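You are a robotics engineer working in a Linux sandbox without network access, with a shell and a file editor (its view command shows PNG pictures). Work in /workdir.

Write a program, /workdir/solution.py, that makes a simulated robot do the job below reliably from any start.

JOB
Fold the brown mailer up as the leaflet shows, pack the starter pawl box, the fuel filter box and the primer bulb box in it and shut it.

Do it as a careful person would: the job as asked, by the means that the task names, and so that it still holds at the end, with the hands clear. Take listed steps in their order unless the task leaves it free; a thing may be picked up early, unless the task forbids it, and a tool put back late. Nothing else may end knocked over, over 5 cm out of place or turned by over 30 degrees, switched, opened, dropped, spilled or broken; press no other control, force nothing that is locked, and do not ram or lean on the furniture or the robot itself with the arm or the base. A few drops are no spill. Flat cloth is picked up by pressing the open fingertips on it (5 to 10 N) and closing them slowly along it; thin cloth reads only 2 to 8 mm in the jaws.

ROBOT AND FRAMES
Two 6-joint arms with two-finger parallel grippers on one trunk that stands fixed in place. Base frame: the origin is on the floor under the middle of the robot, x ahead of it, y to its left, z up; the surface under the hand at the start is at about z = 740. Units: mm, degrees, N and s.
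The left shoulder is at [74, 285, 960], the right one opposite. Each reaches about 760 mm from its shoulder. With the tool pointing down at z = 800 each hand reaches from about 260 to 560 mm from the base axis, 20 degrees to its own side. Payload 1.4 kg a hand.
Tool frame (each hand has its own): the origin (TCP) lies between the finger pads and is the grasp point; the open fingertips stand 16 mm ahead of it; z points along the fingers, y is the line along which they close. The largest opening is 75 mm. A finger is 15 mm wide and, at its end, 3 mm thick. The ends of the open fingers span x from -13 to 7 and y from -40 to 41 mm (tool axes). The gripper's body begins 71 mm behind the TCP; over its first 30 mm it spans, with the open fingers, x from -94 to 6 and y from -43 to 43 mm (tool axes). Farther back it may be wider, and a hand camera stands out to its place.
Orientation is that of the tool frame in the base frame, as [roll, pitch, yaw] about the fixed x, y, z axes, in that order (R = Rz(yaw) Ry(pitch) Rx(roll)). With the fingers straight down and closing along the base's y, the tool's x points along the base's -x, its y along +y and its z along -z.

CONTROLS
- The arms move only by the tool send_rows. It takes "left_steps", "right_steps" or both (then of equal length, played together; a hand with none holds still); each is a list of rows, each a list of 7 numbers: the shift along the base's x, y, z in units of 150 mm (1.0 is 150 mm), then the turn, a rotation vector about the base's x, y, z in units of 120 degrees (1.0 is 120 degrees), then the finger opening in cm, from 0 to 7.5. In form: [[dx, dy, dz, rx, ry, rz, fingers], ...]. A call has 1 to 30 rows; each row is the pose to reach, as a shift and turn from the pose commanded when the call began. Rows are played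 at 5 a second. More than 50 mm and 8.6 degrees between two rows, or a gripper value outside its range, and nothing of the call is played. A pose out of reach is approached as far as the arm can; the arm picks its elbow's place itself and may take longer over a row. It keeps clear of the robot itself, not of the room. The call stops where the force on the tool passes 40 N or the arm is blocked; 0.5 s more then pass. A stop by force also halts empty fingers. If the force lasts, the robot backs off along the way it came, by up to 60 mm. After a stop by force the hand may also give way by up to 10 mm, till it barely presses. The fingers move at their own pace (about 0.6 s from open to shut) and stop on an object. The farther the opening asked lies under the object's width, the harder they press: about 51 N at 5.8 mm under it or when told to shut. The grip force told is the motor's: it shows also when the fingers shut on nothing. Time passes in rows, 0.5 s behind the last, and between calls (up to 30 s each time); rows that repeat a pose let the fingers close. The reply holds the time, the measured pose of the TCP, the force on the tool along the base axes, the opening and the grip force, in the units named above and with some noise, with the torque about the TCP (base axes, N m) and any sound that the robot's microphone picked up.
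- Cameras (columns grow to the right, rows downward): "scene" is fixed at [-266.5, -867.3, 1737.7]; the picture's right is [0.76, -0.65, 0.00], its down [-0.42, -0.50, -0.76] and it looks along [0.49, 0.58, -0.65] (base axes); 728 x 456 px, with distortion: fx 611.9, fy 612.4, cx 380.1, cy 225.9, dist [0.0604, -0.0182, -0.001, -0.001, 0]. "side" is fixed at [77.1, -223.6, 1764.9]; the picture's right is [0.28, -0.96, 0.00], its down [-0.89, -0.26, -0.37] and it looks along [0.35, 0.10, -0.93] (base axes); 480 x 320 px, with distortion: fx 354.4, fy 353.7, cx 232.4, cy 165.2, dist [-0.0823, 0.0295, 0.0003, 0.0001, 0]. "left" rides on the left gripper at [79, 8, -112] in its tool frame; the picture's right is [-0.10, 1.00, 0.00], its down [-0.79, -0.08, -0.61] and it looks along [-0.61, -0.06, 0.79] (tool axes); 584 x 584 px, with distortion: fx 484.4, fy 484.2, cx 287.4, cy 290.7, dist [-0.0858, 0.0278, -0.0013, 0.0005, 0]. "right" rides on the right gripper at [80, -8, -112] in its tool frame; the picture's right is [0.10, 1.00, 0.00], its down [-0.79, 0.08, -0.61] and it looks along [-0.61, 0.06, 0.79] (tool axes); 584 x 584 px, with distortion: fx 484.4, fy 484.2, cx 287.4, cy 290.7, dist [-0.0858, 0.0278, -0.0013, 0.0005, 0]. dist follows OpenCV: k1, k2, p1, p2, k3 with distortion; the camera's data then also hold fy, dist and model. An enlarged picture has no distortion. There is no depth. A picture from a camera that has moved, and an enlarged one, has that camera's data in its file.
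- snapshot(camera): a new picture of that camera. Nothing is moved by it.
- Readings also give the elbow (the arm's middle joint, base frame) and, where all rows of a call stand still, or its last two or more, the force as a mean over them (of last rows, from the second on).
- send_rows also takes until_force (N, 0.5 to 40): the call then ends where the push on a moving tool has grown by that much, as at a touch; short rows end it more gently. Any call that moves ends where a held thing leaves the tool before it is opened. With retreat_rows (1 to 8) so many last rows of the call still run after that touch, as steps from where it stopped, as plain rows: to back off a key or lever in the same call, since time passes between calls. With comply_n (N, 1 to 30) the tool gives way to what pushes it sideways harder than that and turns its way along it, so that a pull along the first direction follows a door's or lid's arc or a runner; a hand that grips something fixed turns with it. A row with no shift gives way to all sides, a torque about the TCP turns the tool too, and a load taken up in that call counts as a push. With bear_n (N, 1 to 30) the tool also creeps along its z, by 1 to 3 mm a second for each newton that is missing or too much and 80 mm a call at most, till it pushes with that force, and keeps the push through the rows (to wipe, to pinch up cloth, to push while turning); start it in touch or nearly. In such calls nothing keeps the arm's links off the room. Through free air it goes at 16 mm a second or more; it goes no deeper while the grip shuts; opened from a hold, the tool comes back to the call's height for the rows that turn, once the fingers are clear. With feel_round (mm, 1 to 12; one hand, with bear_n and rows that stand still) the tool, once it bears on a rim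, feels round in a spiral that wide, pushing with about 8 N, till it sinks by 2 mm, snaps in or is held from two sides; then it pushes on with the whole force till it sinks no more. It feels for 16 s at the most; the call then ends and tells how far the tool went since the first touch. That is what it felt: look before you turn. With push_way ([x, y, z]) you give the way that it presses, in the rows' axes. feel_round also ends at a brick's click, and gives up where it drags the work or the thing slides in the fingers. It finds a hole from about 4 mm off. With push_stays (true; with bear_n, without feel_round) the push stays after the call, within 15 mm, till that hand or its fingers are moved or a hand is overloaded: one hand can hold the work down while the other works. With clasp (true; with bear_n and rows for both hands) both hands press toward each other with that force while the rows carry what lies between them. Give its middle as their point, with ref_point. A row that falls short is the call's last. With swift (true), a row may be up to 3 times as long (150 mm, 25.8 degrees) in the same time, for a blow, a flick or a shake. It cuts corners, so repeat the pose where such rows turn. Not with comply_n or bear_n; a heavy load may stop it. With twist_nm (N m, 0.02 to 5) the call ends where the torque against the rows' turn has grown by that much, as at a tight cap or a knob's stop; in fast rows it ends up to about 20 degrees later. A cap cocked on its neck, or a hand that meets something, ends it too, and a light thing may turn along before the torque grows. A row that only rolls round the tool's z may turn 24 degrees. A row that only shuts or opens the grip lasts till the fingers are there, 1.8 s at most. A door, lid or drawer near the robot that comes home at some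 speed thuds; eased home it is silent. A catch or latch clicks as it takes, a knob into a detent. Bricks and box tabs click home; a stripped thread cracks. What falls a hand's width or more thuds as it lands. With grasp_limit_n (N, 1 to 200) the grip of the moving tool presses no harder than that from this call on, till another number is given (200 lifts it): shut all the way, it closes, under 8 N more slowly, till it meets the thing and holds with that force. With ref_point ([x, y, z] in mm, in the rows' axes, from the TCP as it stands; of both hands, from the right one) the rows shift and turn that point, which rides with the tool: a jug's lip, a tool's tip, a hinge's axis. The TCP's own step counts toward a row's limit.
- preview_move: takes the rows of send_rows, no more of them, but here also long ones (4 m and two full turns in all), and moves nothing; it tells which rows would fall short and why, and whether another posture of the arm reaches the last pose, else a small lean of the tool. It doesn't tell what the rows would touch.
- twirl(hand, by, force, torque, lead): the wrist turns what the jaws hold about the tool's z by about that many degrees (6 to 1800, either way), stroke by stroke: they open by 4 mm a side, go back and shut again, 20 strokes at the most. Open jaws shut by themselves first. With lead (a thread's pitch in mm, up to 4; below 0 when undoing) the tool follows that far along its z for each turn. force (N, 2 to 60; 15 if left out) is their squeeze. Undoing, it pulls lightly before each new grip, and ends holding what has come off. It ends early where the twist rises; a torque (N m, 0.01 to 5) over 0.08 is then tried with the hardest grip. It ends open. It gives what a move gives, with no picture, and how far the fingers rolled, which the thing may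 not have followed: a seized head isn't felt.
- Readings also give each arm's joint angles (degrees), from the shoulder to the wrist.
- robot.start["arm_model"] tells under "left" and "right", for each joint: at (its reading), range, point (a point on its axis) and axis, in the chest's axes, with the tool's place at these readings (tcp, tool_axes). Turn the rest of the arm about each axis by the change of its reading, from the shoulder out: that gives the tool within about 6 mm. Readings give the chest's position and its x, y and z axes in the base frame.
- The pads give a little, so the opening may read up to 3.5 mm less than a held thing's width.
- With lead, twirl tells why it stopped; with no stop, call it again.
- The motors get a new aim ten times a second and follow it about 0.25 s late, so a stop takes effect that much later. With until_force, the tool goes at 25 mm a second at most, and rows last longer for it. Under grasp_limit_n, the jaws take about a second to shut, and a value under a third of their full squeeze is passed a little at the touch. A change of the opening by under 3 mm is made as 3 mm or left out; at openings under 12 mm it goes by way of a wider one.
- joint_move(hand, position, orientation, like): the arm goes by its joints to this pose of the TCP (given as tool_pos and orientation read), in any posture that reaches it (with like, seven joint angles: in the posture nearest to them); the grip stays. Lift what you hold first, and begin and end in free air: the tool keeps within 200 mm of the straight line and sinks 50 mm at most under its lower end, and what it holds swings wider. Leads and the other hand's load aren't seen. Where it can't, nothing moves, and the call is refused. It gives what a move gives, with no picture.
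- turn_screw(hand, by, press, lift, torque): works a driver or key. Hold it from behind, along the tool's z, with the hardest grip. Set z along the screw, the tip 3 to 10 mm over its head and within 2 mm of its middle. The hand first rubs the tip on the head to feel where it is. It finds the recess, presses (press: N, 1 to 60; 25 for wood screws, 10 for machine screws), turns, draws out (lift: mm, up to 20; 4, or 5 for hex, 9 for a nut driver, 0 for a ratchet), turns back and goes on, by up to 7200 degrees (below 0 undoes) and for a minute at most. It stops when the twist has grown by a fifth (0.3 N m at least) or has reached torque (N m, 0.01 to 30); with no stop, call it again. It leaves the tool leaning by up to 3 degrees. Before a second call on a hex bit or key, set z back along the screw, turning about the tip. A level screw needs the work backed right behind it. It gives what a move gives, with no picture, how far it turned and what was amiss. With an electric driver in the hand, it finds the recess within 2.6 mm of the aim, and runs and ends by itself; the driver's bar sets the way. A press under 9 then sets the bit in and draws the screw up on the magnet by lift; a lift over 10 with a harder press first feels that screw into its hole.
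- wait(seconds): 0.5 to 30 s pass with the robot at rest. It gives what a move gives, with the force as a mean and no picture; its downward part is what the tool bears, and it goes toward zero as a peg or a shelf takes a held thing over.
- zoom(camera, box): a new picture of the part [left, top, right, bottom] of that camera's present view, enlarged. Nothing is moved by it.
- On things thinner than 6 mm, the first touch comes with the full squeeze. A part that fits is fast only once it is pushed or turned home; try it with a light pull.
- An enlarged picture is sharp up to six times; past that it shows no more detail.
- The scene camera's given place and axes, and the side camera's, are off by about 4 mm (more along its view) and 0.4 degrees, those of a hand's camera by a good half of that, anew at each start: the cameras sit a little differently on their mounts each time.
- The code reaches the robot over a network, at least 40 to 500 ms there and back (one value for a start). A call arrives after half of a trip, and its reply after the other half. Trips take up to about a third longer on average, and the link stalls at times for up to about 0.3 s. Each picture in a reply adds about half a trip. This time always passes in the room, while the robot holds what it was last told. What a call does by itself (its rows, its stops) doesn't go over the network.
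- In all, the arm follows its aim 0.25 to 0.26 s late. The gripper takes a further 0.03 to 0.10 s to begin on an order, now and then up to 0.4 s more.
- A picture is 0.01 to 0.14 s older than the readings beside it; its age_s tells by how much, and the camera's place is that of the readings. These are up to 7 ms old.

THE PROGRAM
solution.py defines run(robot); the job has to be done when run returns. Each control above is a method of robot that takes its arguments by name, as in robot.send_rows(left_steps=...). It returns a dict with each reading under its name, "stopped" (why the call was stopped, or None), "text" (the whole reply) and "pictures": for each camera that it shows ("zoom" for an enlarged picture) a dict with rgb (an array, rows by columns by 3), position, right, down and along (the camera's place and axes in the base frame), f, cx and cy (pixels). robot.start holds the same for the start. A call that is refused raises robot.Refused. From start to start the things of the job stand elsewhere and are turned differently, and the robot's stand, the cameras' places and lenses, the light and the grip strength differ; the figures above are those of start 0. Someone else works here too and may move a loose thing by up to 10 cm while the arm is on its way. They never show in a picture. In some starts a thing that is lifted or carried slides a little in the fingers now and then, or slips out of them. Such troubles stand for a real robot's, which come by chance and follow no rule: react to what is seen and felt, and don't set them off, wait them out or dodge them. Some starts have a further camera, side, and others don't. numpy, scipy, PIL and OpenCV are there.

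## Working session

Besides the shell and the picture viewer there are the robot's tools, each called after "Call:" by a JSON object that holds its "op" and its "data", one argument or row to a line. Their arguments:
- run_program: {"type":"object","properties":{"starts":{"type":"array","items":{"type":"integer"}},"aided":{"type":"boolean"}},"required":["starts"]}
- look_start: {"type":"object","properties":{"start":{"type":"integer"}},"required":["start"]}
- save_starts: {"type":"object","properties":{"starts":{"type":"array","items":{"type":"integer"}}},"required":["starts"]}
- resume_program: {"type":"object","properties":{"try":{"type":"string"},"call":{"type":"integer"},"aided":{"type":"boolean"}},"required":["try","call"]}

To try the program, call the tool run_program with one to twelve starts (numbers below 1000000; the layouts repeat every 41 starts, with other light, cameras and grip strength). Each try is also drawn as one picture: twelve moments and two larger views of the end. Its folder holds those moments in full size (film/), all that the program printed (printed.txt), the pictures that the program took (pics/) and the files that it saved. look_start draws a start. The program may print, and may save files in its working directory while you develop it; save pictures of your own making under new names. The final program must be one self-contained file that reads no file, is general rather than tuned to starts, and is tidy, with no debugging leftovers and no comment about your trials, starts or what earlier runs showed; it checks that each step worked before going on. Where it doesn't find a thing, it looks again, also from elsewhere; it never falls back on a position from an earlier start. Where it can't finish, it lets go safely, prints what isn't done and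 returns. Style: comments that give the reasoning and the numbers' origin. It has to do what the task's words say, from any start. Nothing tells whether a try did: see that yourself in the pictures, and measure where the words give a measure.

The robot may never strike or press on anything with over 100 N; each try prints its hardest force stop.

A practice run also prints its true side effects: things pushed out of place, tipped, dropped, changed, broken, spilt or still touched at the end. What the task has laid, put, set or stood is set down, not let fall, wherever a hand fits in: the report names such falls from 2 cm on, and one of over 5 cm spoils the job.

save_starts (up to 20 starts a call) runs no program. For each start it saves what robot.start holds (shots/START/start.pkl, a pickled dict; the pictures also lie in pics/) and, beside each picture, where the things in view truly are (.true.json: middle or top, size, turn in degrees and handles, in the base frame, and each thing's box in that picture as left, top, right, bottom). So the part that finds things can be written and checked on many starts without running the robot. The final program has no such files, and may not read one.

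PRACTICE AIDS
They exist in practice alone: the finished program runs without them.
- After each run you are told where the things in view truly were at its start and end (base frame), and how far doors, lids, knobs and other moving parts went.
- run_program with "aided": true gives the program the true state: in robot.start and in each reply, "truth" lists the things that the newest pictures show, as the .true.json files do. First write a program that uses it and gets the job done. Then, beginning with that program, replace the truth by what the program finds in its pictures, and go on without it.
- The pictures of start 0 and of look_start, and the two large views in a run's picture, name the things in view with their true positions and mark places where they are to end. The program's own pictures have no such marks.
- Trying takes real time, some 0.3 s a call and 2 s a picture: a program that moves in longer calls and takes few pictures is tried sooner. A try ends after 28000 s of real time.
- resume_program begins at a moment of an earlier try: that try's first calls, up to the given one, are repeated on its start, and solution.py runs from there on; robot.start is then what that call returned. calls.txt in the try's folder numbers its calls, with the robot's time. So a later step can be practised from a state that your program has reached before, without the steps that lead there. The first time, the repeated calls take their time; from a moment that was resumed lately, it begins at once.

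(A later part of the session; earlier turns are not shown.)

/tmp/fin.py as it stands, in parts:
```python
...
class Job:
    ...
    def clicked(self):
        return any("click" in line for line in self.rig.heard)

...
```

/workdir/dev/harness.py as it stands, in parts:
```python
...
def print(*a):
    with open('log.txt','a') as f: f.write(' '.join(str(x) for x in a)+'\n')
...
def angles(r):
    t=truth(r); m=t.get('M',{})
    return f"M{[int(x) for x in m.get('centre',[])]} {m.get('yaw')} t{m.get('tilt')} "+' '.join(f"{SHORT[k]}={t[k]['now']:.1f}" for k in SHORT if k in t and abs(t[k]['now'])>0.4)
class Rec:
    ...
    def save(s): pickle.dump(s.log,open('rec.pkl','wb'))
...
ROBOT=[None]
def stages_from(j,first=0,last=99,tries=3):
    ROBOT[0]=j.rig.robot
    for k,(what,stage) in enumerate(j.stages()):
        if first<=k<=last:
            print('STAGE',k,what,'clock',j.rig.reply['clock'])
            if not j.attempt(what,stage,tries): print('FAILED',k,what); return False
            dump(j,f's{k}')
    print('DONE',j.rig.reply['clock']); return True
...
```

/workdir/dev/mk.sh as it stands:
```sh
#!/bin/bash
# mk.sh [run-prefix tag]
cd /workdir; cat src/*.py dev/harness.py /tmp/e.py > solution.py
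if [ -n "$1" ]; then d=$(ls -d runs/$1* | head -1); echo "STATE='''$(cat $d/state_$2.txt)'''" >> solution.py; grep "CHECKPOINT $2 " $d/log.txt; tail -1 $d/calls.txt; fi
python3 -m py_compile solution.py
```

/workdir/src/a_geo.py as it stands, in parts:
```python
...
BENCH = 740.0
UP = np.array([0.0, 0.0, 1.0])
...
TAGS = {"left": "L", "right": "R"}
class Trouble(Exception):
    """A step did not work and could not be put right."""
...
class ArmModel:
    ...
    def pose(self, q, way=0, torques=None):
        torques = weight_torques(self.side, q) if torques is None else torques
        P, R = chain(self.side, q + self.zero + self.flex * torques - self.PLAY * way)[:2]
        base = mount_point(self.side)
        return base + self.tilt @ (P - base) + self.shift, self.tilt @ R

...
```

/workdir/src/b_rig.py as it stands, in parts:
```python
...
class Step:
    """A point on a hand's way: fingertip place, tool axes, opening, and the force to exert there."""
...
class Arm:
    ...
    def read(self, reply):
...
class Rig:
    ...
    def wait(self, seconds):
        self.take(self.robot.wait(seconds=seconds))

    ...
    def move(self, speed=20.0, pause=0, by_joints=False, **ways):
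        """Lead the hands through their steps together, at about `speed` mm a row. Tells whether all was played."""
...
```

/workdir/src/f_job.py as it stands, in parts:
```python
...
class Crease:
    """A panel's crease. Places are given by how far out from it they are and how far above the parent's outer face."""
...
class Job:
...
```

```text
truly, at the end (base frame, mm): brown mailer middle [402.0, 6.0, 741.0], turned -88.0 degrees; starter pawl box middle [407.0, 62.0, 754.0], turned 2.0 degrees; fuel filter box middle [410.0, 17.0, 755.0], turned -179.0 degrees; primer bulb box middle [414.0, -45.0, 753.0], turned 3.0 degrees; brown mailer right wall top middle [405.0, -89.0, 804.0], turned to 93.6 degrees (shut 90.0, open 0.0); brown mailer left wall top middle [398.0, 101.0, 804.0], turned to 92.1 degrees (shut 90.0, open 0.0); brown mailer right lid wing middle [406.0, -82.0, 779.0], turned to 89.0 degrees (shut 90.0, open 0.0); brown mailer left lid wing middle [400.0, 93.0, 779.0], turned to 89.9 degrees (shut 90.0, open 0.0); brown mailer left outer wall middle [398.0, 104.0, 773.0], turned to 89.6 degrees (shut 90.0, open 0.0); brown mailer right outer wall middle [406.0, -93.0, 773.0], turned to 89.6 degrees (shut 90.0, open 0.0); brown mailer left front ear middle [366.0, 100.0, 772.0], turned to 89.5 degrees (shut 90.0, open 0.0); brown mailer left inner wall middle [398.0, 97.0, 773.0], turned to 87.2 degrees (shut 90.0, open 0.0); brown mailer right inner wall middle [405.0, -86.0, 773.0], turned to 85.8 degrees (shut 90.0, open 0.0); brown mailer left back ear middle [429.0, 102.0, 771.0], turned to 89.5 degrees (shut 90.0, open 0.0); brown mailer right back ear middle [436.0, -88.0, 771.0], turned to 89.5 degrees (shut 90.0, open 0.0); brown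 mailer lid middle [402.0, 6.0, 802.0], turned to 91.5 degrees (shut 90.0, open 0.0)
truly, parts that move: brown mailer left inner wall turns from 90 (shut) to 0 (open) degrees: 0 at the start, 0 to 110 on the way, 87.2 at the end; brown mailer front wall turns from 90 (shut) to 0 (open) degrees: 0 at the start, 0 to 149 on the way, 89.3 at the end; brown mailer left wall top turns from 90 (shut) to 0 (open) degrees: 0 at the start, 0 to 99.1 on the way, 92.1 at the end; brown mailer right front ear turns from 90 (shut) to 0 (open) degrees: -0 at the start, -30 to 169.7 on the way, 89.5 at the end; brown mailer left outer wall turns from 90 (shut) to 0 (open) degrees: -0 at the start, -0 to 90.4 on the way, 89.6 at the end; brown mailer left back ear turns from 90 (shut) to 0 (open) degrees: 0 at the start, -25.6 to 153.2 on the way, 89.5 at the end; brown mailer left front ear turns from 90 (shut) to 0 (open) degrees: -0 at the start, -30 to 169.3 on the way, 89.5 at the end; brown mailer left lid wing turns from 90 (shut) to 0 (open) degrees: 0 at the start, 0 to 168.7 on the way, 89.9 at the end
The mailer is folded, packed and shut.

start 140: the program ran to its end; ended at 1110 s after 564 calls; force stops 1, the hardest at 40 N; side effects: none; picture: runs/103_start140/film.png
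truly, at the start (base frame, mm): brown mailer middle [445.0, -143.0, 741.0], turned -128.0 degrees; starter pawl box middle [528.0, 149.0, 751.0], turned -51.0 degrees; brown mailer inside top [449.0, -146.0, 743.0], turned -128.0 degrees; fuel filter box middle [366.0, 172.0, 752.0], turned 65.0 degrees; primer bulb box middle [595.0, -429.0, 750.0], turned 17.0 degrees; brown mailer right front ear middle [304.0, -186.0, 741.0], turned to -0.0 degrees (shut 90.0, open 0.0); brown mailer right outer wall middle [366.0, -246.0, 741.0], turned to -0.0 degrees (shut 90.0, open 0.0); brown mailer front wall middle [376.0, -90.0, 741.0], turned to 0.0 degrees (shut 90.0, open 0.0); brown mailer right wall top middle [345.0, -274.0, 741.0], turned to 0.0 degrees (shut 90.0, open 0.0); brown mailer right inner wall middle [324.0, -301.0, 741.0], turned to 0.0 degrees (shut 90.0, open 0.0); brown mailer right back ear middle [441.0, -291.0, 741.0], turned to 0.0 degrees (shut 90.0, open 0.0); brown mailer back wall middle [515.0, -197.0, 741.0], turned to -0.0 degrees (shut 90.0, open 0.0); brown mailer left front ear middle [450.0, 5.0, 741.0], turned to -0.0 degrees (shut 90.0, open 0.0); brown mailer left outer wall middle [525.0, -40.0, 741.0], turned to -0.0 degrees (shut 90.0, open 0.0); brown mailer right lid wing middle [517.0, -337.0, 741.0], turned to 0.0 degrees (shut 90.0, open 0.0); brown mailer left wall top middle [546.0, -13.0, 741.0], turned to 0.0 degrees (shut 90.0, open 0.0)
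truly, at the end (base frame, mm): brown mailer middle [379.0, 1.0, 741.0], turned -89.0 degrees; starter pawl box middle [386.0, 58.0, 754.0], turned 1.0 degrees; brown mailer inside top [383.0, 1.0, 743.0], turned -89.0 degrees; fuel filter box middle [385.0, 10.0, 755.0], turned -180.0 degrees; primer bulb box middle [387.0, -53.0, 753.0], turned 1.0 degrees; brown mailer left wall top middle [377.0, 96.0, 804.0], turned to 93.0 degrees (shut 90.0, open 0.0); brown mailer right wall top middle [381.0, -94.0, 805.0], turned to 88.7 degrees (shut 90.0, open 0.0); brown mailer left lid wing middle [378.0, 89.0, 779.0], turned to 89.0 degrees (shut 90.0, open 0.0); brown mailer left outer wall middle [377.0, 100.0, 773.0], turned to 89.6 degrees (shut 90.0, open 0.0); brown mailer right lid wing middle [382.0, -86.0, 779.0], turned to 89.1 degrees (shut 90.0, open 0.0); brown mailer right outer wall middle [381.0, -97.0, 773.0], turned to 89.6 degrees (shut 90.0, open 0.0); brown mailer left front ear middle [345.0, 96.0, 772.0], turned to 89.5 degrees (shut 90.0, open 0.0); brown mailer left inner wall middle [377.0, 93.0, 773.0], turned to 86.3 degrees (shut 90.0, open 0.0); brown mailer right front ear middle [349.0, -94.0, 772.0], turned to 89.5 degrees (shut 90.0, open 0.0); brown mailer right inner wall middle [381.0, -90.0, 774.0], turned to 90.7 degrees (shut 90.0, open 0.0); brown mailer left back ear middle [408.0, 97.0, 771.0], turned to 89.5 degrees (shut 90.0, open 0.0)
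truly, parts that move: brown mailer right front ear turns from 90 (shut) to 0 (open) degrees: -0 at the start, -31 to 170.9 on the way, 89.5 at the end; brown mailer right outer wall turns from 90 (shut) to 0 (open) degrees: -0 at the start, -2 to 90.4 on the way, 89.6 at the end; brown mailer front wall turns from 90 (shut) to 0 (open) degrees: 0 at the start, 0 to 149.2 on the way, 89.3 at the end; brown mailer right wall top turns from 90 (shut) to 0 (open) degrees: 0 at the start, 0 to 97.3 on the way, 88.7 at the end; brown mailer right inner wall turns from 90 (shut) to 0 (open) degrees: 0 at the start, 0 to 110.4 on the way, 90.7 at the end; brown mailer right back ear turns from 90 (shut) to 0 (open) degrees: 0 at the start, -24 to 148.5 on the way, 89.5 at the end; brown mailer back wall turns from 90 (shut) to 0 (open) degrees: -0 at the start, -0 to 146.4 on the way, 90.9 at the end; brown mailer left front ear turns from 90 (shut) to 0 (open) degrees: -0 at the start, -31 to 163.5 on the way, 89.5 at the end
While raising the front and back walls: a move was stopped: stopped in row 3 (left hand): the force on the tool passed its limit at 40 N (the readings are from after the stop); the commanded pose is now the measured one.
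The mailer is folded, packed and shut.

start 141: the program ran to its end; ended at 896 s after 534 calls; force stops 0; side effects: none; picture: runs/103_start141/film.png
truly, at the start (base frame, mm): brown mailer middle [348.0, -12.0, 741.0], turned -135.0 degrees; starter pawl box middle [457.0, 363.0, 751.0], turned 74.0 degrees; brown mailer inside top [351.0, -15.0, 743.0], turned -135.0 degrees; fuel filter box middle [422.0, 223.0, 752.0], turned 72.0 degrees; primer bulb box middle [389.0, -325.0, 750.0], turned 36.0 degrees; brown mailer right back ear middle [326.0, -158.0, 741.0], turned to 0.0 degrees (shut 90.0, open 0.0); brown mailer right outer wall middle [257.0, -104.0, 741.0], turned to -0.0 degrees (shut 90.0, open 0.0); brown mailer right wall top middle [232.0, -129.0, 741.0], turned to 0.0 degrees (shut 90.0, open 0.0); brown mailer right inner wall middle [208.0, -154.0, 741.0], turned to 0.0 degrees (shut 90.0, open 0.0); brown mailer right lid wing middle [395.0, -213.0, 741.0], turned to 0.0 degrees (shut 90.0, open 0.0); brown mailer back wall middle [411.0, -74.0, 741.0], turned to -0.0 degrees (shut 90.0, open 0.0); brown mailer right front ear middle [202.0, -36.0, 741.0], turned to -0.0 degrees (shut 90.0, open 0.0); brown mailer lid middle [472.0, -134.0, 741.0], turned to -0.0 degrees (shut 90.0, open 0.0); brown mailer front wall middle [286.0, 50.0, 741.0], turned to 0.0 degrees (shut 90.0, open 0.0); brown mailer left front ear middle [371.0, 134.0, 741.0], turned to -0.0 degrees (shut 90.0, open 0.0); brown mailer tuck flap middle [531.0, -193.0, 741.0], turned to -0.0 degrees (shut 90.0, open 0.0)
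truly, at the end (base frame, mm): brown mailer middle [384.0, -1.0, 741.0], turned -91.0 degrees; starter pawl box middle [390.0, 59.0, 754.0], turned -2.0 degrees; brown mailer inside top [388.0, -1.0, 743.0], turned -91.0 degrees; fuel filter box middle [391.0, 11.0, 755.0], turned 178.0 degrees; primer bulb box middle [391.0, -54.0, 753.0], turned -1.0 degrees; brown mailer left wall top middle [386.0, 94.0, 804.0], turned to 93.6 degrees (shut 90.0, open 0.0); brown mailer right wall top middle [382.0, -96.0, 805.0], turned to 80.7 degrees (shut 90.0, open 0.0); brown mailer left lid wing middle [387.0, 86.0, 779.0], turned to 89.0 degrees (shut 90.0, open 0.0); brown mailer left outer wall middle [386.0, 97.0, 773.0], turned to 89.6 degrees (shut 90.0, open 0.0); brown mailer right lid wing middle [383.0, -88.0, 779.0], turned to 89.1 degrees (shut 90.0, open 0.0); brown mailer right outer wall middle [382.0, -99.0, 773.0], turned to 89.6 degrees (shut 90.0, open 0.0); brown mailer left front ear middle [354.0, 95.0, 772.0], turned to 89.5 degrees (shut 90.0, open 0.0); brown mailer left inner wall middle [386.0, 90.0, 773.0], turned to 85.8 degrees (shut 90.0, open 0.0); brown mailer right inner wall middle [382.0, -92.0, 775.0], turned to 98.5 degrees (shut 90.0, open 0.0); brown mailer right front ear middle [350.0, -95.0, 772.0], turned to 89.5 degrees (shut 90.0, open 0.0); brown mailer left back ear middle [417.0, 93.0, 771.0], turned to 89.5 degrees (shut 90.0, open 0.0)
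truly, parts that move: brown mailer right back ear turns from 90 (shut) to 0 (open) degrees: 0 at the start, -20.2 to 152.2 on the way, 89.5 at the end; brown mailer right outer wall turns from 90 (shut) to 0 (open) degrees: -0 at the start, -0 to 90.4 on the way, 89.6 at the end; brown mailer right wall top turns from 90 (shut) to 0 (open) degrees: 0 at the start, 0 to 92.7 on the way, 80.7 at the end; brown mailer right inner wall turns from 90 (shut) to 0 (open) degrees: 0 at the start, 0 to 108.9 on the way, 98.5 at the end; brown mailer right lid wing turns from 90 (shut) to 0 (open) degrees: 0 at the start, 0 to 166.8 on the way, 89.1 at the end; brown mailer back wall turns from 90 (shut) to 0 (open) degrees: -0 at the start, -0 to 145 on the way, 90.9 at the end; brown mailer right front ear turns from 90 (shut) to 0 (open) degrees: -0 at the start, -30.3 to 168.3 on the way, 89.5 at the end; brown mailer lid turns from 90 (shut) to 0 (open) degrees: -0 at the start, -15.1 to 91.5 on the way, 91.5 at the end
The mailer is folded, packed and shut.

start 142: the program ran to its end; ended at 905 s after 530 calls; force stops 0; side effects: none; picture: runs/103_start142/film.png
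truly, at the start (base frame, mm): brown mailer middle [396.0, 21.0, 741.0], turned -69.0 degrees; starter pawl box middle [591.0, 289.0, 751.0], turned 116.0 degrees; brown mailer inside top [400.0, 22.0, 743.0], turned -69.0 degrees; fuel filter box middle [448.0, 266.0, 752.0], turned 152.0 degrees; primer bulb box middle [362.0, -325.0, 750.0], turned 146.0 degrees; brown mailer left inner wall middle [326.0, 207.0, 741.0], turned to 0.0 degrees (shut 90.0, open 0.0); brown mailer left wall top middle [338.0, 175.0, 741.0], turned to 0.0 degrees (shut 90.0, open 0.0); brown mailer right front ear middle [357.0, -122.0, 741.0], turned to -0.0 degrees (shut 90.0, open 0.0); brown mailer left outer wall middle [350.0, 143.0, 741.0], turned to -0.0 degrees (shut 90.0, open 0.0); brown mailer front wall middle [314.0, -10.0, 741.0], turned to 0.0 degrees (shut 90.0, open 0.0); brown mailer left back ear middle [435.0, 164.0, 741.0], turned to 0.0 degrees (shut 90.0, open 0.0); brown mailer right outer wall middle [442.0, -101.0, 741.0], turned to -0.0 degrees (shut 90.0, open 0.0); brown mailer left front ear middle [273.0, 103.0, 741.0], turned to -0.0 degrees (shut 90.0, open 0.0); brown mailer right wall top middle [454.0, -133.0, 741.0], turned to 0.0 degrees (shut 90.0, open 0.0); brown mailer right inner wall middle [466.0, -165.0, 741.0], turned to 0.0 degrees (shut 90.0, open 0.0); brown mailer left lid wing middle [521.0, 186.0, 741.0], turned to 0.0 degrees (shut 90.0, open 0.0)
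truly, at the end (base frame, mm): brown mailer middle [388.0, -8.0, 741.0], turned -90.0 degrees; starter pawl box middle [393.0, 50.0, 754.0], turned 179.0 degrees; primer bulb box middle [395.0, -63.0, 753.0], turned -179.0 degrees; brown mailer right wall top middle [387.0, -103.0, 805.0], turned to 90.2 degrees (shut 90.0, open 0.0); brown mailer left wall top middle [389.0, 88.0, 804.0], turned to 91.7 degrees (shut 90.0, open 0.0); brown mailer right lid wing middle [388.0, -95.0, 779.0], turned to 89.1 degrees (shut 90.0, open 0.0); brown mailer right outer wall middle [387.0, -106.0, 773.0], turned to 89.6 degrees (shut 90.0, open 0.0); brown mailer right inner wall middle [387.0, -99.0, 774.0], turned to 89.2 degrees (shut 90.0, open 0.0); brown mailer left lid wing middle [390.0, 80.0, 779.0], turned to 89.0 degrees (shut 90.0, open 0.0); brown mailer left outer wall middle [389.0, 91.0, 773.0], turned to 89.6 degrees (shut 90.0, open 0.0); brown mailer left front ear middle [357.0, 88.0, 772.0], turned to 89.5 degrees (shut 90.0, open 0.0); brown mailer left inner wall middle [389.0, 84.0, 773.0], turned to 87.7 degrees (shut 90.0, open 0.0); brown mailer right back ear middle [418.0, -103.0, 771.0], turned to 89.5 degrees (shut 90.0, open 0.0); brown mailer left back ear middle [420.0, 87.0, 771.0], turned to 89.5 degrees (shut 90.0, open 0.0); brown mailer lid middle [388.0, -8.0, 802.0], turned to 91.5 degrees (shut 90.0, open 0.0); brown mailer front wall middle [331.0, -7.0, 773.0], turned to 89.3 degrees (shut 90.0, open 0.0)
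truly, parts that move: brown mailer left inner wall turns from 90 (shut) to 0 (open) degrees: 0 at the start, 0 to 107.8 on the way, 87.7 at the end; brown mailer left wall top turns from 90 (shut) to 0 (open) degrees: 0 at the start, 0 to 99.1 on the way, 91.7 at the end; brown mailer right front ear turns from 90 (shut) to 0 (open) degrees: -0 at the start, -34.5 to 168.6 on the way, 89.5 at the end; brown mailer left outer wall turns from 90 (shut) to 0 (open) degrees: -0 at the start, -0 to 90.4 on the way, 89.6 at the end; brown mailer front wall turns from 90 (shut) to 0 (open) degrees: 0 at the start, 0 to 150 on the way, 89.3 at the end; brown mailer left back ear turns from 90 (shut) to 0 (open) degrees: 0 at the start, -19.3 to 150.5 on the way, 89.5 at the end; brown mailer right outer wall turns from 90 (shut) to 0 (open) degrees: -0 at the start, -0 to 90.4 on the way, 89.6 at the end; brown mailer left front ear turns from 90 (shut) to 0 (open) degrees: -0 at the start, -34.5 to 169.9 on the way, 89.5 at the end
The mailer is folded, packed and shut.

start 143: the program ran to its end; ended at 1088 s after 585 calls; force stops 0; side effects: none; picture: runs/103_start143/film.png
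truly, at the start (base frame, mm): brown mailer middle [447.0, -167.0, 741.0], turned 172.0 degrees; starter pawl box middle [395.0, 119.0, 751.0], turned 118.0 degrees; brown mailer inside top [446.0, -171.0, 743.0], turned 172.0 degrees; fuel filter box middle [551.0, 95.0, 752.0], turned 163.0 degrees; primer bulb box middle [370.0, -514.0, 750.0], turned -154.0 degrees; brown mailer right back ear middle [316.0, -237.0, 741.0], turned to 0.0 degrees (shut 90.0, open 0.0); brown mailer right lid wing middle [313.0, -325.0, 741.0], turned to 0.0 degrees (shut 90.0, open 0.0); brown mailer right outer wall middle [318.0, -149.0, 741.0], turned to -0.0 degrees (shut 90.0, open 0.0); brown mailer right wall top middle [283.0, -144.0, 741.0], turned to -0.0 degrees (shut 90.0, open 0.0); brown mailer right inner wall middle [249.0, -140.0, 741.0], turned to -0.0 degrees (shut 90.0, open 0.0); brown mailer back wall middle [434.0, -255.0, 741.0], turned to -0.0 degrees (shut 90.0, open 0.0); brown mailer lid middle [422.0, -340.0, 741.0], turned to -0.0 degrees (shut 90.0, open 0.0); brown mailer right front ear middle [340.0, -65.0, 741.0], turned to -0.0 degrees (shut 90.0, open 0.0); brown mailer tuck flap middle [411.0, -422.0, 741.0], turned to -0.0 degrees (shut 90.0, open 0.0); brown mailer front wall middle [459.0, -80.0, 741.0], turned to 0.0 degrees (shut 90.0, open 0.0); brown mailer left lid wing middle [532.0, -356.0, 741.0], turned to 0.0 degrees (shut 90.0, open 0.0)
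truly, at the end (base frame, mm): brown mailer middle [367.0, 1.0, 741.0], turned -91.0 degrees; starter pawl box middle [376.0, 57.0, 754.0], turned 179.0 degrees; brown mailer inside top [371.0, 0.0, 743.0], turned -91.0 degrees; fuel filter box middle [373.0, 11.0, 755.0], turned 179.0 degrees; primer bulb box middle [366.0, -52.0, 753.0], turned 179.0 degrees; brown mailer left wall top middle [368.0, 96.0, 804.0], turned to 93.6 degrees (shut 90.0, open 0.0); brown mailer right wall top middle [366.0, -95.0, 804.0], turned to 92.8 degrees (shut 90.0, open 0.0); brown mailer left lid wing middle [369.0, 87.0, 779.0], turned to 90.2 degrees (shut 90.0, open 0.0); brown mailer left outer wall middle [368.0, 99.0, 773.0], turned to 89.6 degrees (shut 90.0, open 0.0); brown mailer left front ear middle [336.0, 96.0, 772.0], turned to 89.5 degrees (shut 90.0, open 0.0); brown mailer left inner wall middle [368.0, 92.0, 773.0], turned to 85.7 degrees (shut 90.0, open 0.0); brown mailer right lid wing middle [367.0, -87.0, 779.0], turned to 89.0 degrees (shut 90.0, open 0.0); brown mailer right outer wall middle [366.0, -98.0, 773.0], turned to 89.6 degrees (shut 90.0, open 0.0); brown mailer left back ear middle [399.0, 95.0, 771.0], turned to 89.5 degrees (shut 90.0, open 0.0); brown mailer right front ear middle [334.0, -94.0, 772.0], turned to 89.5 degrees (shut 90.0, open 0.0); brown mailer right inner wall middle [366.0, -91.0, 773.0], turned to 86.5 degrees (shut 90.0, open 0.0)
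truly, parts that move: brown mailer right back ear turns from 90 (shut) to 0 (open) degrees: 0 at the start, -27.3 to 148.3 on the way, 89.5 at the end; brown mailer right lid wing turns from 90 (shut) to 0 (open) degrees: 0 at the start, -0.1 to 166 on the way, 89 at the end; brown mailer right outer wall turns from 90 (shut) to 0 (open) degrees: -0 at the start, -0 to 90.4 on the way, 89.6 at the end; brown mailer right wall top turns from 90 (shut) to 0 (open) degrees: -0 at the start, -0 to 98.2 on the way, 92.8 at the end; brown mailer right inner wall turns from 90 (shut) to 0 (open) degrees: -0 at the start, -0 to 109.5 on the way, 86.5 at the end; brown mailer back wall turns from 90 (shut) to 0 (open) degrees: -0 at the start, -0.2 to 147.5 on the way, 91 at the end; brown mailer lid turns from 90 (shut) to 0 (open) degrees: -0 at the start, -14.9 to 91.4 on the way, 91.4 at the end; brown mailer right front ear turns from 90 (shut) to 0 (open) degrees: -0 at the start, -29.6 to 170.7 on the way, 89.5 at the end
While raising the front and back walls: the back flap stands at 1 degrees.
The mailer is folded, packed and shut.

start 144: the program ran to its end; ended at 918 s after 529 calls; force stops 0; side effects: none; picture: runs/103_start144/film.png
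truly, at the start (base frame, mm): brown mailer middle [489.0, -70.0, 741.0], turned -110.0 degrees; starter pawl box middle [400.0, 218.0, 751.0], turned -2.0 degrees; brown mailer inside top [493.0, -71.0, 743.0], turned -110.0 degrees; fuel filter box middle [452.0, 331.0, 752.0], turned -104.0 degrees; primer bulb box middle [494.0, -440.0, 750.0], turned 42.0 degrees; brown mailer right front ear middle [368.0, -154.0, 741.0], turned to -0.0 degrees (shut 90.0, open 0.0); brown mailer right outer wall middle [446.0, -193.0, 741.0], turned to -0.0 degrees (shut 90.0, open 0.0); brown mailer right wall top middle [434.0, -225.0, 741.0], turned to 0.0 degrees (shut 90.0, open 0.0); brown mailer right inner wall middle [423.0, -258.0, 741.0], turned to 0.0 degrees (shut 90.0, open 0.0); brown mailer left front ear middle [448.0, 72.0, 741.0], turned to -0.0 degrees (shut 90.0, open 0.0); brown mailer front wall middle [407.0, -41.0, 741.0], turned to 0.0 degrees (shut 90.0, open 0.0); brown mailer right back ear middle [531.0, -212.0, 741.0], turned to 0.0 degrees (shut 90.0, open 0.0); brown mailer left outer wall middle [533.0, 52.0, 741.0], turned to -0.0 degrees (shut 90.0, open 0.0); brown mailer back wall middle [573.0, -100.0, 741.0], turned to -0.0 degrees (shut 90.0, open 0.0); brown mailer left wall top middle [545.0, 85.0, 741.0], turned to 0.0 degrees (shut 90.0, open 0.0); brown mailer left inner wall middle [556.0, 117.0, 741.0], turned to 0.0 degrees (shut 90.0, open 0.0)
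truly, at the end (base frame, mm): brown mailer middle [387.0, 3.0, 741.0], turned -89.0 degrees; starter pawl box middle [394.0, 63.0, 754.0], turned 1.0 degrees; fuel filter box middle [392.0, 15.0, 755.0], turned -179.0 degrees; primer bulb box middle [395.0, -50.0, 753.0], turned 1.0 degrees; brown mailer left wall top middle [385.0, 98.0, 805.0], turned to 90.3 degrees (shut 90.0, open 0.0); brown mailer right wall top middle [389.0, -93.0, 804.0], turned to 90.6 degrees (shut 90.0, open 0.0); brown mailer left lid wing middle [386.0, 90.0, 779.0], turned to 89.1 degrees (shut 90.0, open 0.0); brown mailer right lid wing middle [390.0, -85.0, 779.0], turned to 89.2 degrees (shut 90.0, open 0.0); brown mailer left outer wall middle [385.0, 101.0, 773.0], turned to 89.6 degrees (shut 90.0, open 0.0); brown mailer right outer wall middle [389.0, -96.0, 773.0], turned to 89.6 degrees (shut 90.0, open 0.0); brown mailer right front ear middle [357.0, -93.0, 772.0], turned to 89.5 degrees (shut 90.0, open 0.0); brown mailer left front ear middle [353.0, 97.0, 772.0], turned to 89.5 degrees (shut 90.0, open 0.0); brown mailer left inner wall middle [385.0, 94.0, 773.0], turned to 89.1 degrees (shut 90.0, open 0.0); brown mailer right inner wall middle [389.0, -89.0, 773.0], turned to 88.7 degrees (shut 90.0, open 0.0); brown mailer left back ear middle [416.0, 98.0, 771.0], turned to 89.5 degrees (shut 90.0, open 0.0); brown mailer right back ear middle [420.0, -92.0, 771.0], turned to 89.5 degrees (shut 90.0, open 0.0)
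truly, parts that move: brown mailer right front ear turns from 90 (shut) to 0 (open) degrees: -0 at the start, -28.2 to 169.3 on the way, 89.5 at the end; brown mailer right outer wall turns from 90 (shut) to 0 (open) degrees: -0 at the start, -0 to 90.4 on the way, 89.6 at the end; brown mailer right wall top turns from 90 (shut) to 0 (open) degrees: 0 at the start, 0 to 98.3 on the way, 90.6 at the end; brown mailer right inner wall turns from 90 (shut) to 0 (open) degrees: 0 at the start, 0 to 109.6 on the way, 88.7 at the end; brown mailer left front ear turns from 90 (shut) to 0 (open) degrees: -0 at the start, -28.2 to 166.9 on the way, 89.5 at the end; brown mailer front wall turns from 90 (shut) to 0 (open) degrees: 0 at the start, 0 to 148.6 on the way, 89.3 at the end; brown mailer right back ear turns from 90 (shut) to 0 (open) degrees: 0 at the start, -27.2 to 151.4 on the way, 89.5 at the end; brown mailer left outer wall turns from 90 (shut) to 0 (open) degrees: -0 at the start, -0 to 90.4 on the way, 89.6 at the end
The mailer is folded, packed and shut.

start 145: the program ran to its end; ended at 962 s after 545 calls; force stops 0; side effects: none; picture: runs/103_start145/film.png
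truly, at the start (base frame, mm): brown mailer middle [413.0, -93.0, 741.0], turned -156.0 degrees; starter pawl box middle [347.0, 91.0, 751.0], turned -45.0 degrees; brown mailer inside top [414.0, -97.0, 743.0], turned -156.0 degrees; fuel filter box middle [471.0, 148.0, 752.0], turned 35.0 degrees; primer bulb box middle [267.0, -400.0, 750.0], turned 157.0 degrees; brown mailer right back ear middle [337.0, -220.0, 741.0], turned to 0.0 degrees (shut 90.0, open 0.0); brown mailer right outer wall middle [293.0, -145.0, 741.0], turned to -0.0 degrees (shut 90.0, open 0.0); brown mailer right lid wing middle [382.0, -297.0, 741.0], turned to 0.0 degrees (shut 90.0, open 0.0); brown mailer right wall top middle [262.0, -159.0, 741.0], turned to 0.0 degrees (shut 90.0, open 0.0); brown mailer right inner wall middle [230.0, -173.0, 741.0], turned to 0.0 degrees (shut 90.0, open 0.0); brown mailer back wall middle [448.0, -174.0, 741.0], turned to -0.0 degrees (shut 90.0, open 0.0); brown mailer lid middle [483.0, -253.0, 741.0], turned to -0.0 degrees (shut 90.0, open 0.0); brown mailer right front ear middle [268.0, -62.0, 741.0], turned to -0.0 degrees (shut 90.0, open 0.0); brown mailer tuck flap middle [516.0, -328.0, 741.0], turned to -0.0 degrees (shut 90.0, open 0.0); brown mailer front wall middle [377.0, -12.0, 741.0], turned to 0.0 degrees (shut 90.0, open 0.0); brown mailer left back ear middle [557.0, -124.0, 741.0], turned to 0.0 degrees (shut 90.0, open 0.0)
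truly, at the end (base frame, mm): brown mailer middle [372.0, -2.0, 741.0], turned -89.0 degrees; starter pawl box middle [376.0, 56.0, 754.0], turned -1.0 degrees; brown mailer inside top [376.0, -2.0, 743.0], turned -89.0 degrees; fuel filter box middle [379.0, 10.0, 755.0], turned 0.0 degrees; primer bulb box middle [380.0, -55.0, 753.0], turned -179.0 degrees; brown mailer right wall top middle [373.0, -97.0, 804.0], turned to 90.7 degrees (shut 90.0, open 0.0); brown mailer left wall top middle [371.0, 93.0, 805.0], turned to 88.4 degrees (shut 90.0, open 0.0); brown mailer right lid wing middle [374.0, -89.0, 779.0], turned to 89.1 degrees (shut 90.0, open 0.0); brown mailer right outer wall middle [373.0, -101.0, 773.0], turned to 89.6 degrees (shut 90.0, open 0.0); brown mailer right front ear middle [341.0, -98.0, 772.0], turned to 89.5 degrees (shut 90.0, open 0.0); brown mailer right inner wall middle [373.0, -93.0, 773.0], turned to 88.6 degrees (shut 90.0, open 0.0); brown mailer left outer wall middle [371.0, 97.0, 773.0], turned to 89.6 degrees (shut 90.0, open 0.0); brown mailer left lid wing middle [372.0, 85.0, 779.0], turned to 89.1 degrees (shut 90.0, open 0.0); brown mailer left front ear middle [339.0, 93.0, 772.0], turned to 89.5 degrees (shut 90.0, open 0.0); brown mailer left inner wall middle [371.0, 89.0, 774.0], turned to 90.9 degrees (shut 90.0, open 0.0); brown mailer left back ear middle [402.0, 93.0, 771.0], turned to 89.5 degrees (shut 90.0, open 0.0)
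truly, parts that move: brown mailer right back ear turns from 90 (shut) to 0 (open) degrees: 0 at the start, -26.1 to 154.2 on the way, 89.5 at the end; brown mailer right outer wall turns from 90 (shut) to 0 (open) degrees: -0 at the start, -0 to 90.4 on the way, 89.6 at the end; brown mailer right lid wing turns from 90 (shut) to 0 (open) degrees: 0 at the start, -0.6 to 167.9 on the way, 89.1 at the end; brown mailer right wall top turns from 90 (shut) to 0 (open) degrees: 0 at the start, 0 to 98.3 on the way, 90.7 at the end; brown mailer right inner wall turns from 90 (shut) to 0 (open) degrees: 0 at the start, 0 to 110.3 on the way, 88.6 at the end; brown mailer back wall turns from 90 (shut) to 0 (open) degrees: -0 at the start, -0 to 147 on the way, 90.9 at the end; brown mailer lid turns from 90 (shut) to 0 (open) degrees: -0 at the start, -14.1 to 91.5 on the way, 91.5 at the end; brown mailer right front ear turns from 90 (shut) to 0 (open) degrees: -0 at the start, -32.1 to 165.2 on the way, 89.5 at the end
The mailer is folded, packed and shut.
```

```bash
cd /workdir && cat > /tmp/mm.py <<'EOF'
import glob,sys
from PIL import Image, ImageDraw
ds=sorted(glob.glob(f'runs/{sys.argv[1]}_start*'),key=lambda d:int(d.split('start')[1]))
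W=190
im=Image.new('RGB',(W*6,W*4))
for i,d in enumerate(ds):
    L=sorted(glob.glob(d+'/pics/*_left.png'))
    for k,f in enumerate((L[-3],L[-1])):
        p=Image.open(f).convert('RGB').crop((165,20,435,290)).resize((W,W),Image.LANCZOS)
        ImageDraw.Draw(p).text((4,4),d.split('start')[1],fill=(255,255,0))
        im.paste(p,((i%3*2+k)*W,i//3*W))
im.save('/tmp/m_in.png')
EOF
python3 /tmp/mm.py 103; python3 - <<'EOF'
import glob,re
for f in sorted(glob.glob('/workdir/runs/09[579]*/log.txt')):
    L=open(f).read().split('\n'); out=[]
    for i,l in enumerate(L):
        if l.startswith('pressed'):
            s=l.split()[1]; T=('L' if s=='l' else 'R')+'T'
            g=lambda x:(re.search(T+r'=([\d.]+)',x) or [0,'?'])[1]
            pos=re.search(r'\[(.*?)\]',l)[1].split()
            last=[g(x) for x in L[i:] if T+'=' in x][-1]
            out.append(f"{s} {g(L[i-1])}>{g(l)}>{last} u{abs(float(pos[0])):.1f} z{pos[2]}")
    print(f.split('/')[-2][4:],' | '.join(out))
EOF
```

```text
start28 r 33.7>34.9>35.0 u91.3 z71.2 | r 33.6>37.0>35.0 u92.2 z69.4 | r 33.7>36.9>35.0 u92.4 z69.2 | r 33.6>35.0>35.0 u89.2 z70.
start61 r 81.1>94.1>92.8 u89.2 z71. | l 82.3>93.2>92.3 u91.8 z68.7
start63 r 82.3>93.1>91.8 u89.4 z70.6 | l 81.1>91.0>89.8 u90.3 z71.1
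start67 r 81.1>93.3>92.4 u87.4 z69.2 | l 82.2>94.7>93.6 u89.3 z68.6
start69 r 82.5>91.0>89.8 u90.2 z71. | l 82.1>94.0>92.8 u91.1 z71.
start92 r 82.1>94.5>93.2 u89.5 z69.6 | l 81.4>94.1>92.9 u89.6 z71.6
start93 r 80.6>94.4>93.2 u85.3 z65.3 | l 81.4>94.7>93.6 u85.0 z68.8
start94 r 82.1>94.4>93.0 u88.9 z68.7 | l 83.6>94.9>93.5 u89.7 z69.4
start62 r 80.5>88.7>87.5 u90.0 z69.5 | l 83.1>94.5>93.3 u87.5 z70.4
start64 r 81.2>94.1>92.8 u88.1 z69.7 | l 81.4>85.9>85.6 u89.6 z68.5
start65 r 81.9>94.4>93.2 u89.5 z66.8 | l 82.8>94.0>92.8 u88.8 z71.5
start66 r 81.4>92.1>90.9 u89.1 z69.1 | l 81.8>94.9>93.7 u85.6 z66.7
start68 r 82.8>90.0>88.8 u88.9 z70. | l 81.3>94.9>93.6 u89.7 z65.7
start70 r 80.7>93.4>92.6 u88.8 z68.6 | l 81.0>92.2>91.0 u90.6 z68.9
start95 r 81.9>89.4>88.2 u87.9 z69. | l 81.4>90.6>89.5 u84.8 z68.2
start96 r 81.5>91.3>90.1 u88.7 z69.2 | l 82.0>93.5>92.4 u87.8 z68.
start97 r 81.5>90.8>89.7 u90.4 z67.4 | l 82.0>94.2>93.0 u88.7 z71.2
start98 r 81.9>92.2>91.1 u89.4 z66.4 | l 81.4>89.0>87.9 u90.8 z70.7
start30 r 82.1>90.7>89.5 u90.8 z69.2 | l 81.4>91.0>89.9 u89.3 z69.7
start31 
start40 r 81.1>90.5>89.5 u93.4 z71.4 | l 81.9>94.9>93.5 u86.0 z67.2
```

View /tmp/m_in.png

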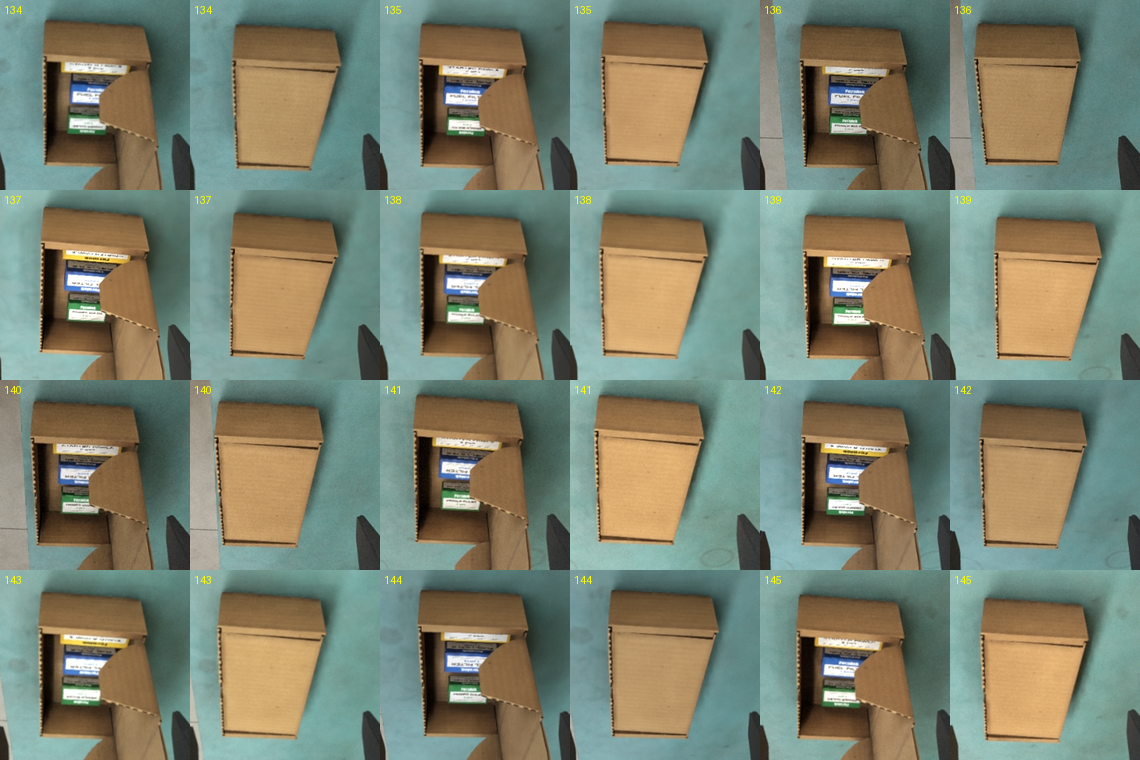

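```bash
cd /workdir && cat > /tmp/e.py <<'EOF'
import inspect
def lock_side(self, name):
    rig, arm, crease = self.rig, self.rig.arms[name], Crease(self.mailer, "outer" + TAGS[name], -24)
    rig.move(**{name: Step(crease.at(-13, 17), opening=32)}, speed=10)
    for squeeze in (11, 16, 16):
        rig.move(**{name: Step(crease.at(-4, 19), opening=0)}, grasp_limit_n=200, pause=3)
        if not 6 < arm.gap < 14:
            raise Trouble("the side wall is not between the fingers")
        rig.wait(6)
        rig.move(**{name: Step(opening=0)}, grasp_limit_n=squeeze, pause=3)
        rig.move(**{name: Step(crease.at(-4, 11), push=-(9 + squeeze) * UP)}, speed=12, pause=1)
        P = arm.pose()[0]
        rig.move(**{name: [Step(P), Step(opening=15), Step(), Step(P + 10 * UP)]})
        if self.clicked():
            break
    top = P + (BENCH + 66 - P[2]) * UP + 12 * crease.along
    rig.move(**{name: [Step(opening=24), Step(P + (BENCH + 82 - P[2]) * UP), Step(top + 16 * UP + 2*crease.out, opening=0), Step()]})
    self.note('XP start', name)
    for off in (2,0,-2,-4,-6,-8,-10):
        at=top+off*crease.out
        rig.move(**{name: [Step(at+12*UP),Step(at), Step(at, push=-17 * UP)]}, speed=10, pause=1)
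        self.note(f'XP {off}', name)
        z=arm.pose()[0][2]-BENCH
        rig.move(**{name: [Step(at), Step(at + 12 * UP)]})
        if z<58: break
    rig.move(**{name: [Step(top + 40 * UP)]})
    self.note('XP end', name)
    self.mailer.angles.update({flap + TAGS[name]: 90 for flap in ("outer", "top", "inner", "frontear", "backear")})
Job.lock_side=lock_side
def experiment(robot,j,g,m): ROBOT[0]=robot; stages_from(j,0,5,4)
EOF
dev/mk.sh
```

```text
(no output)
```

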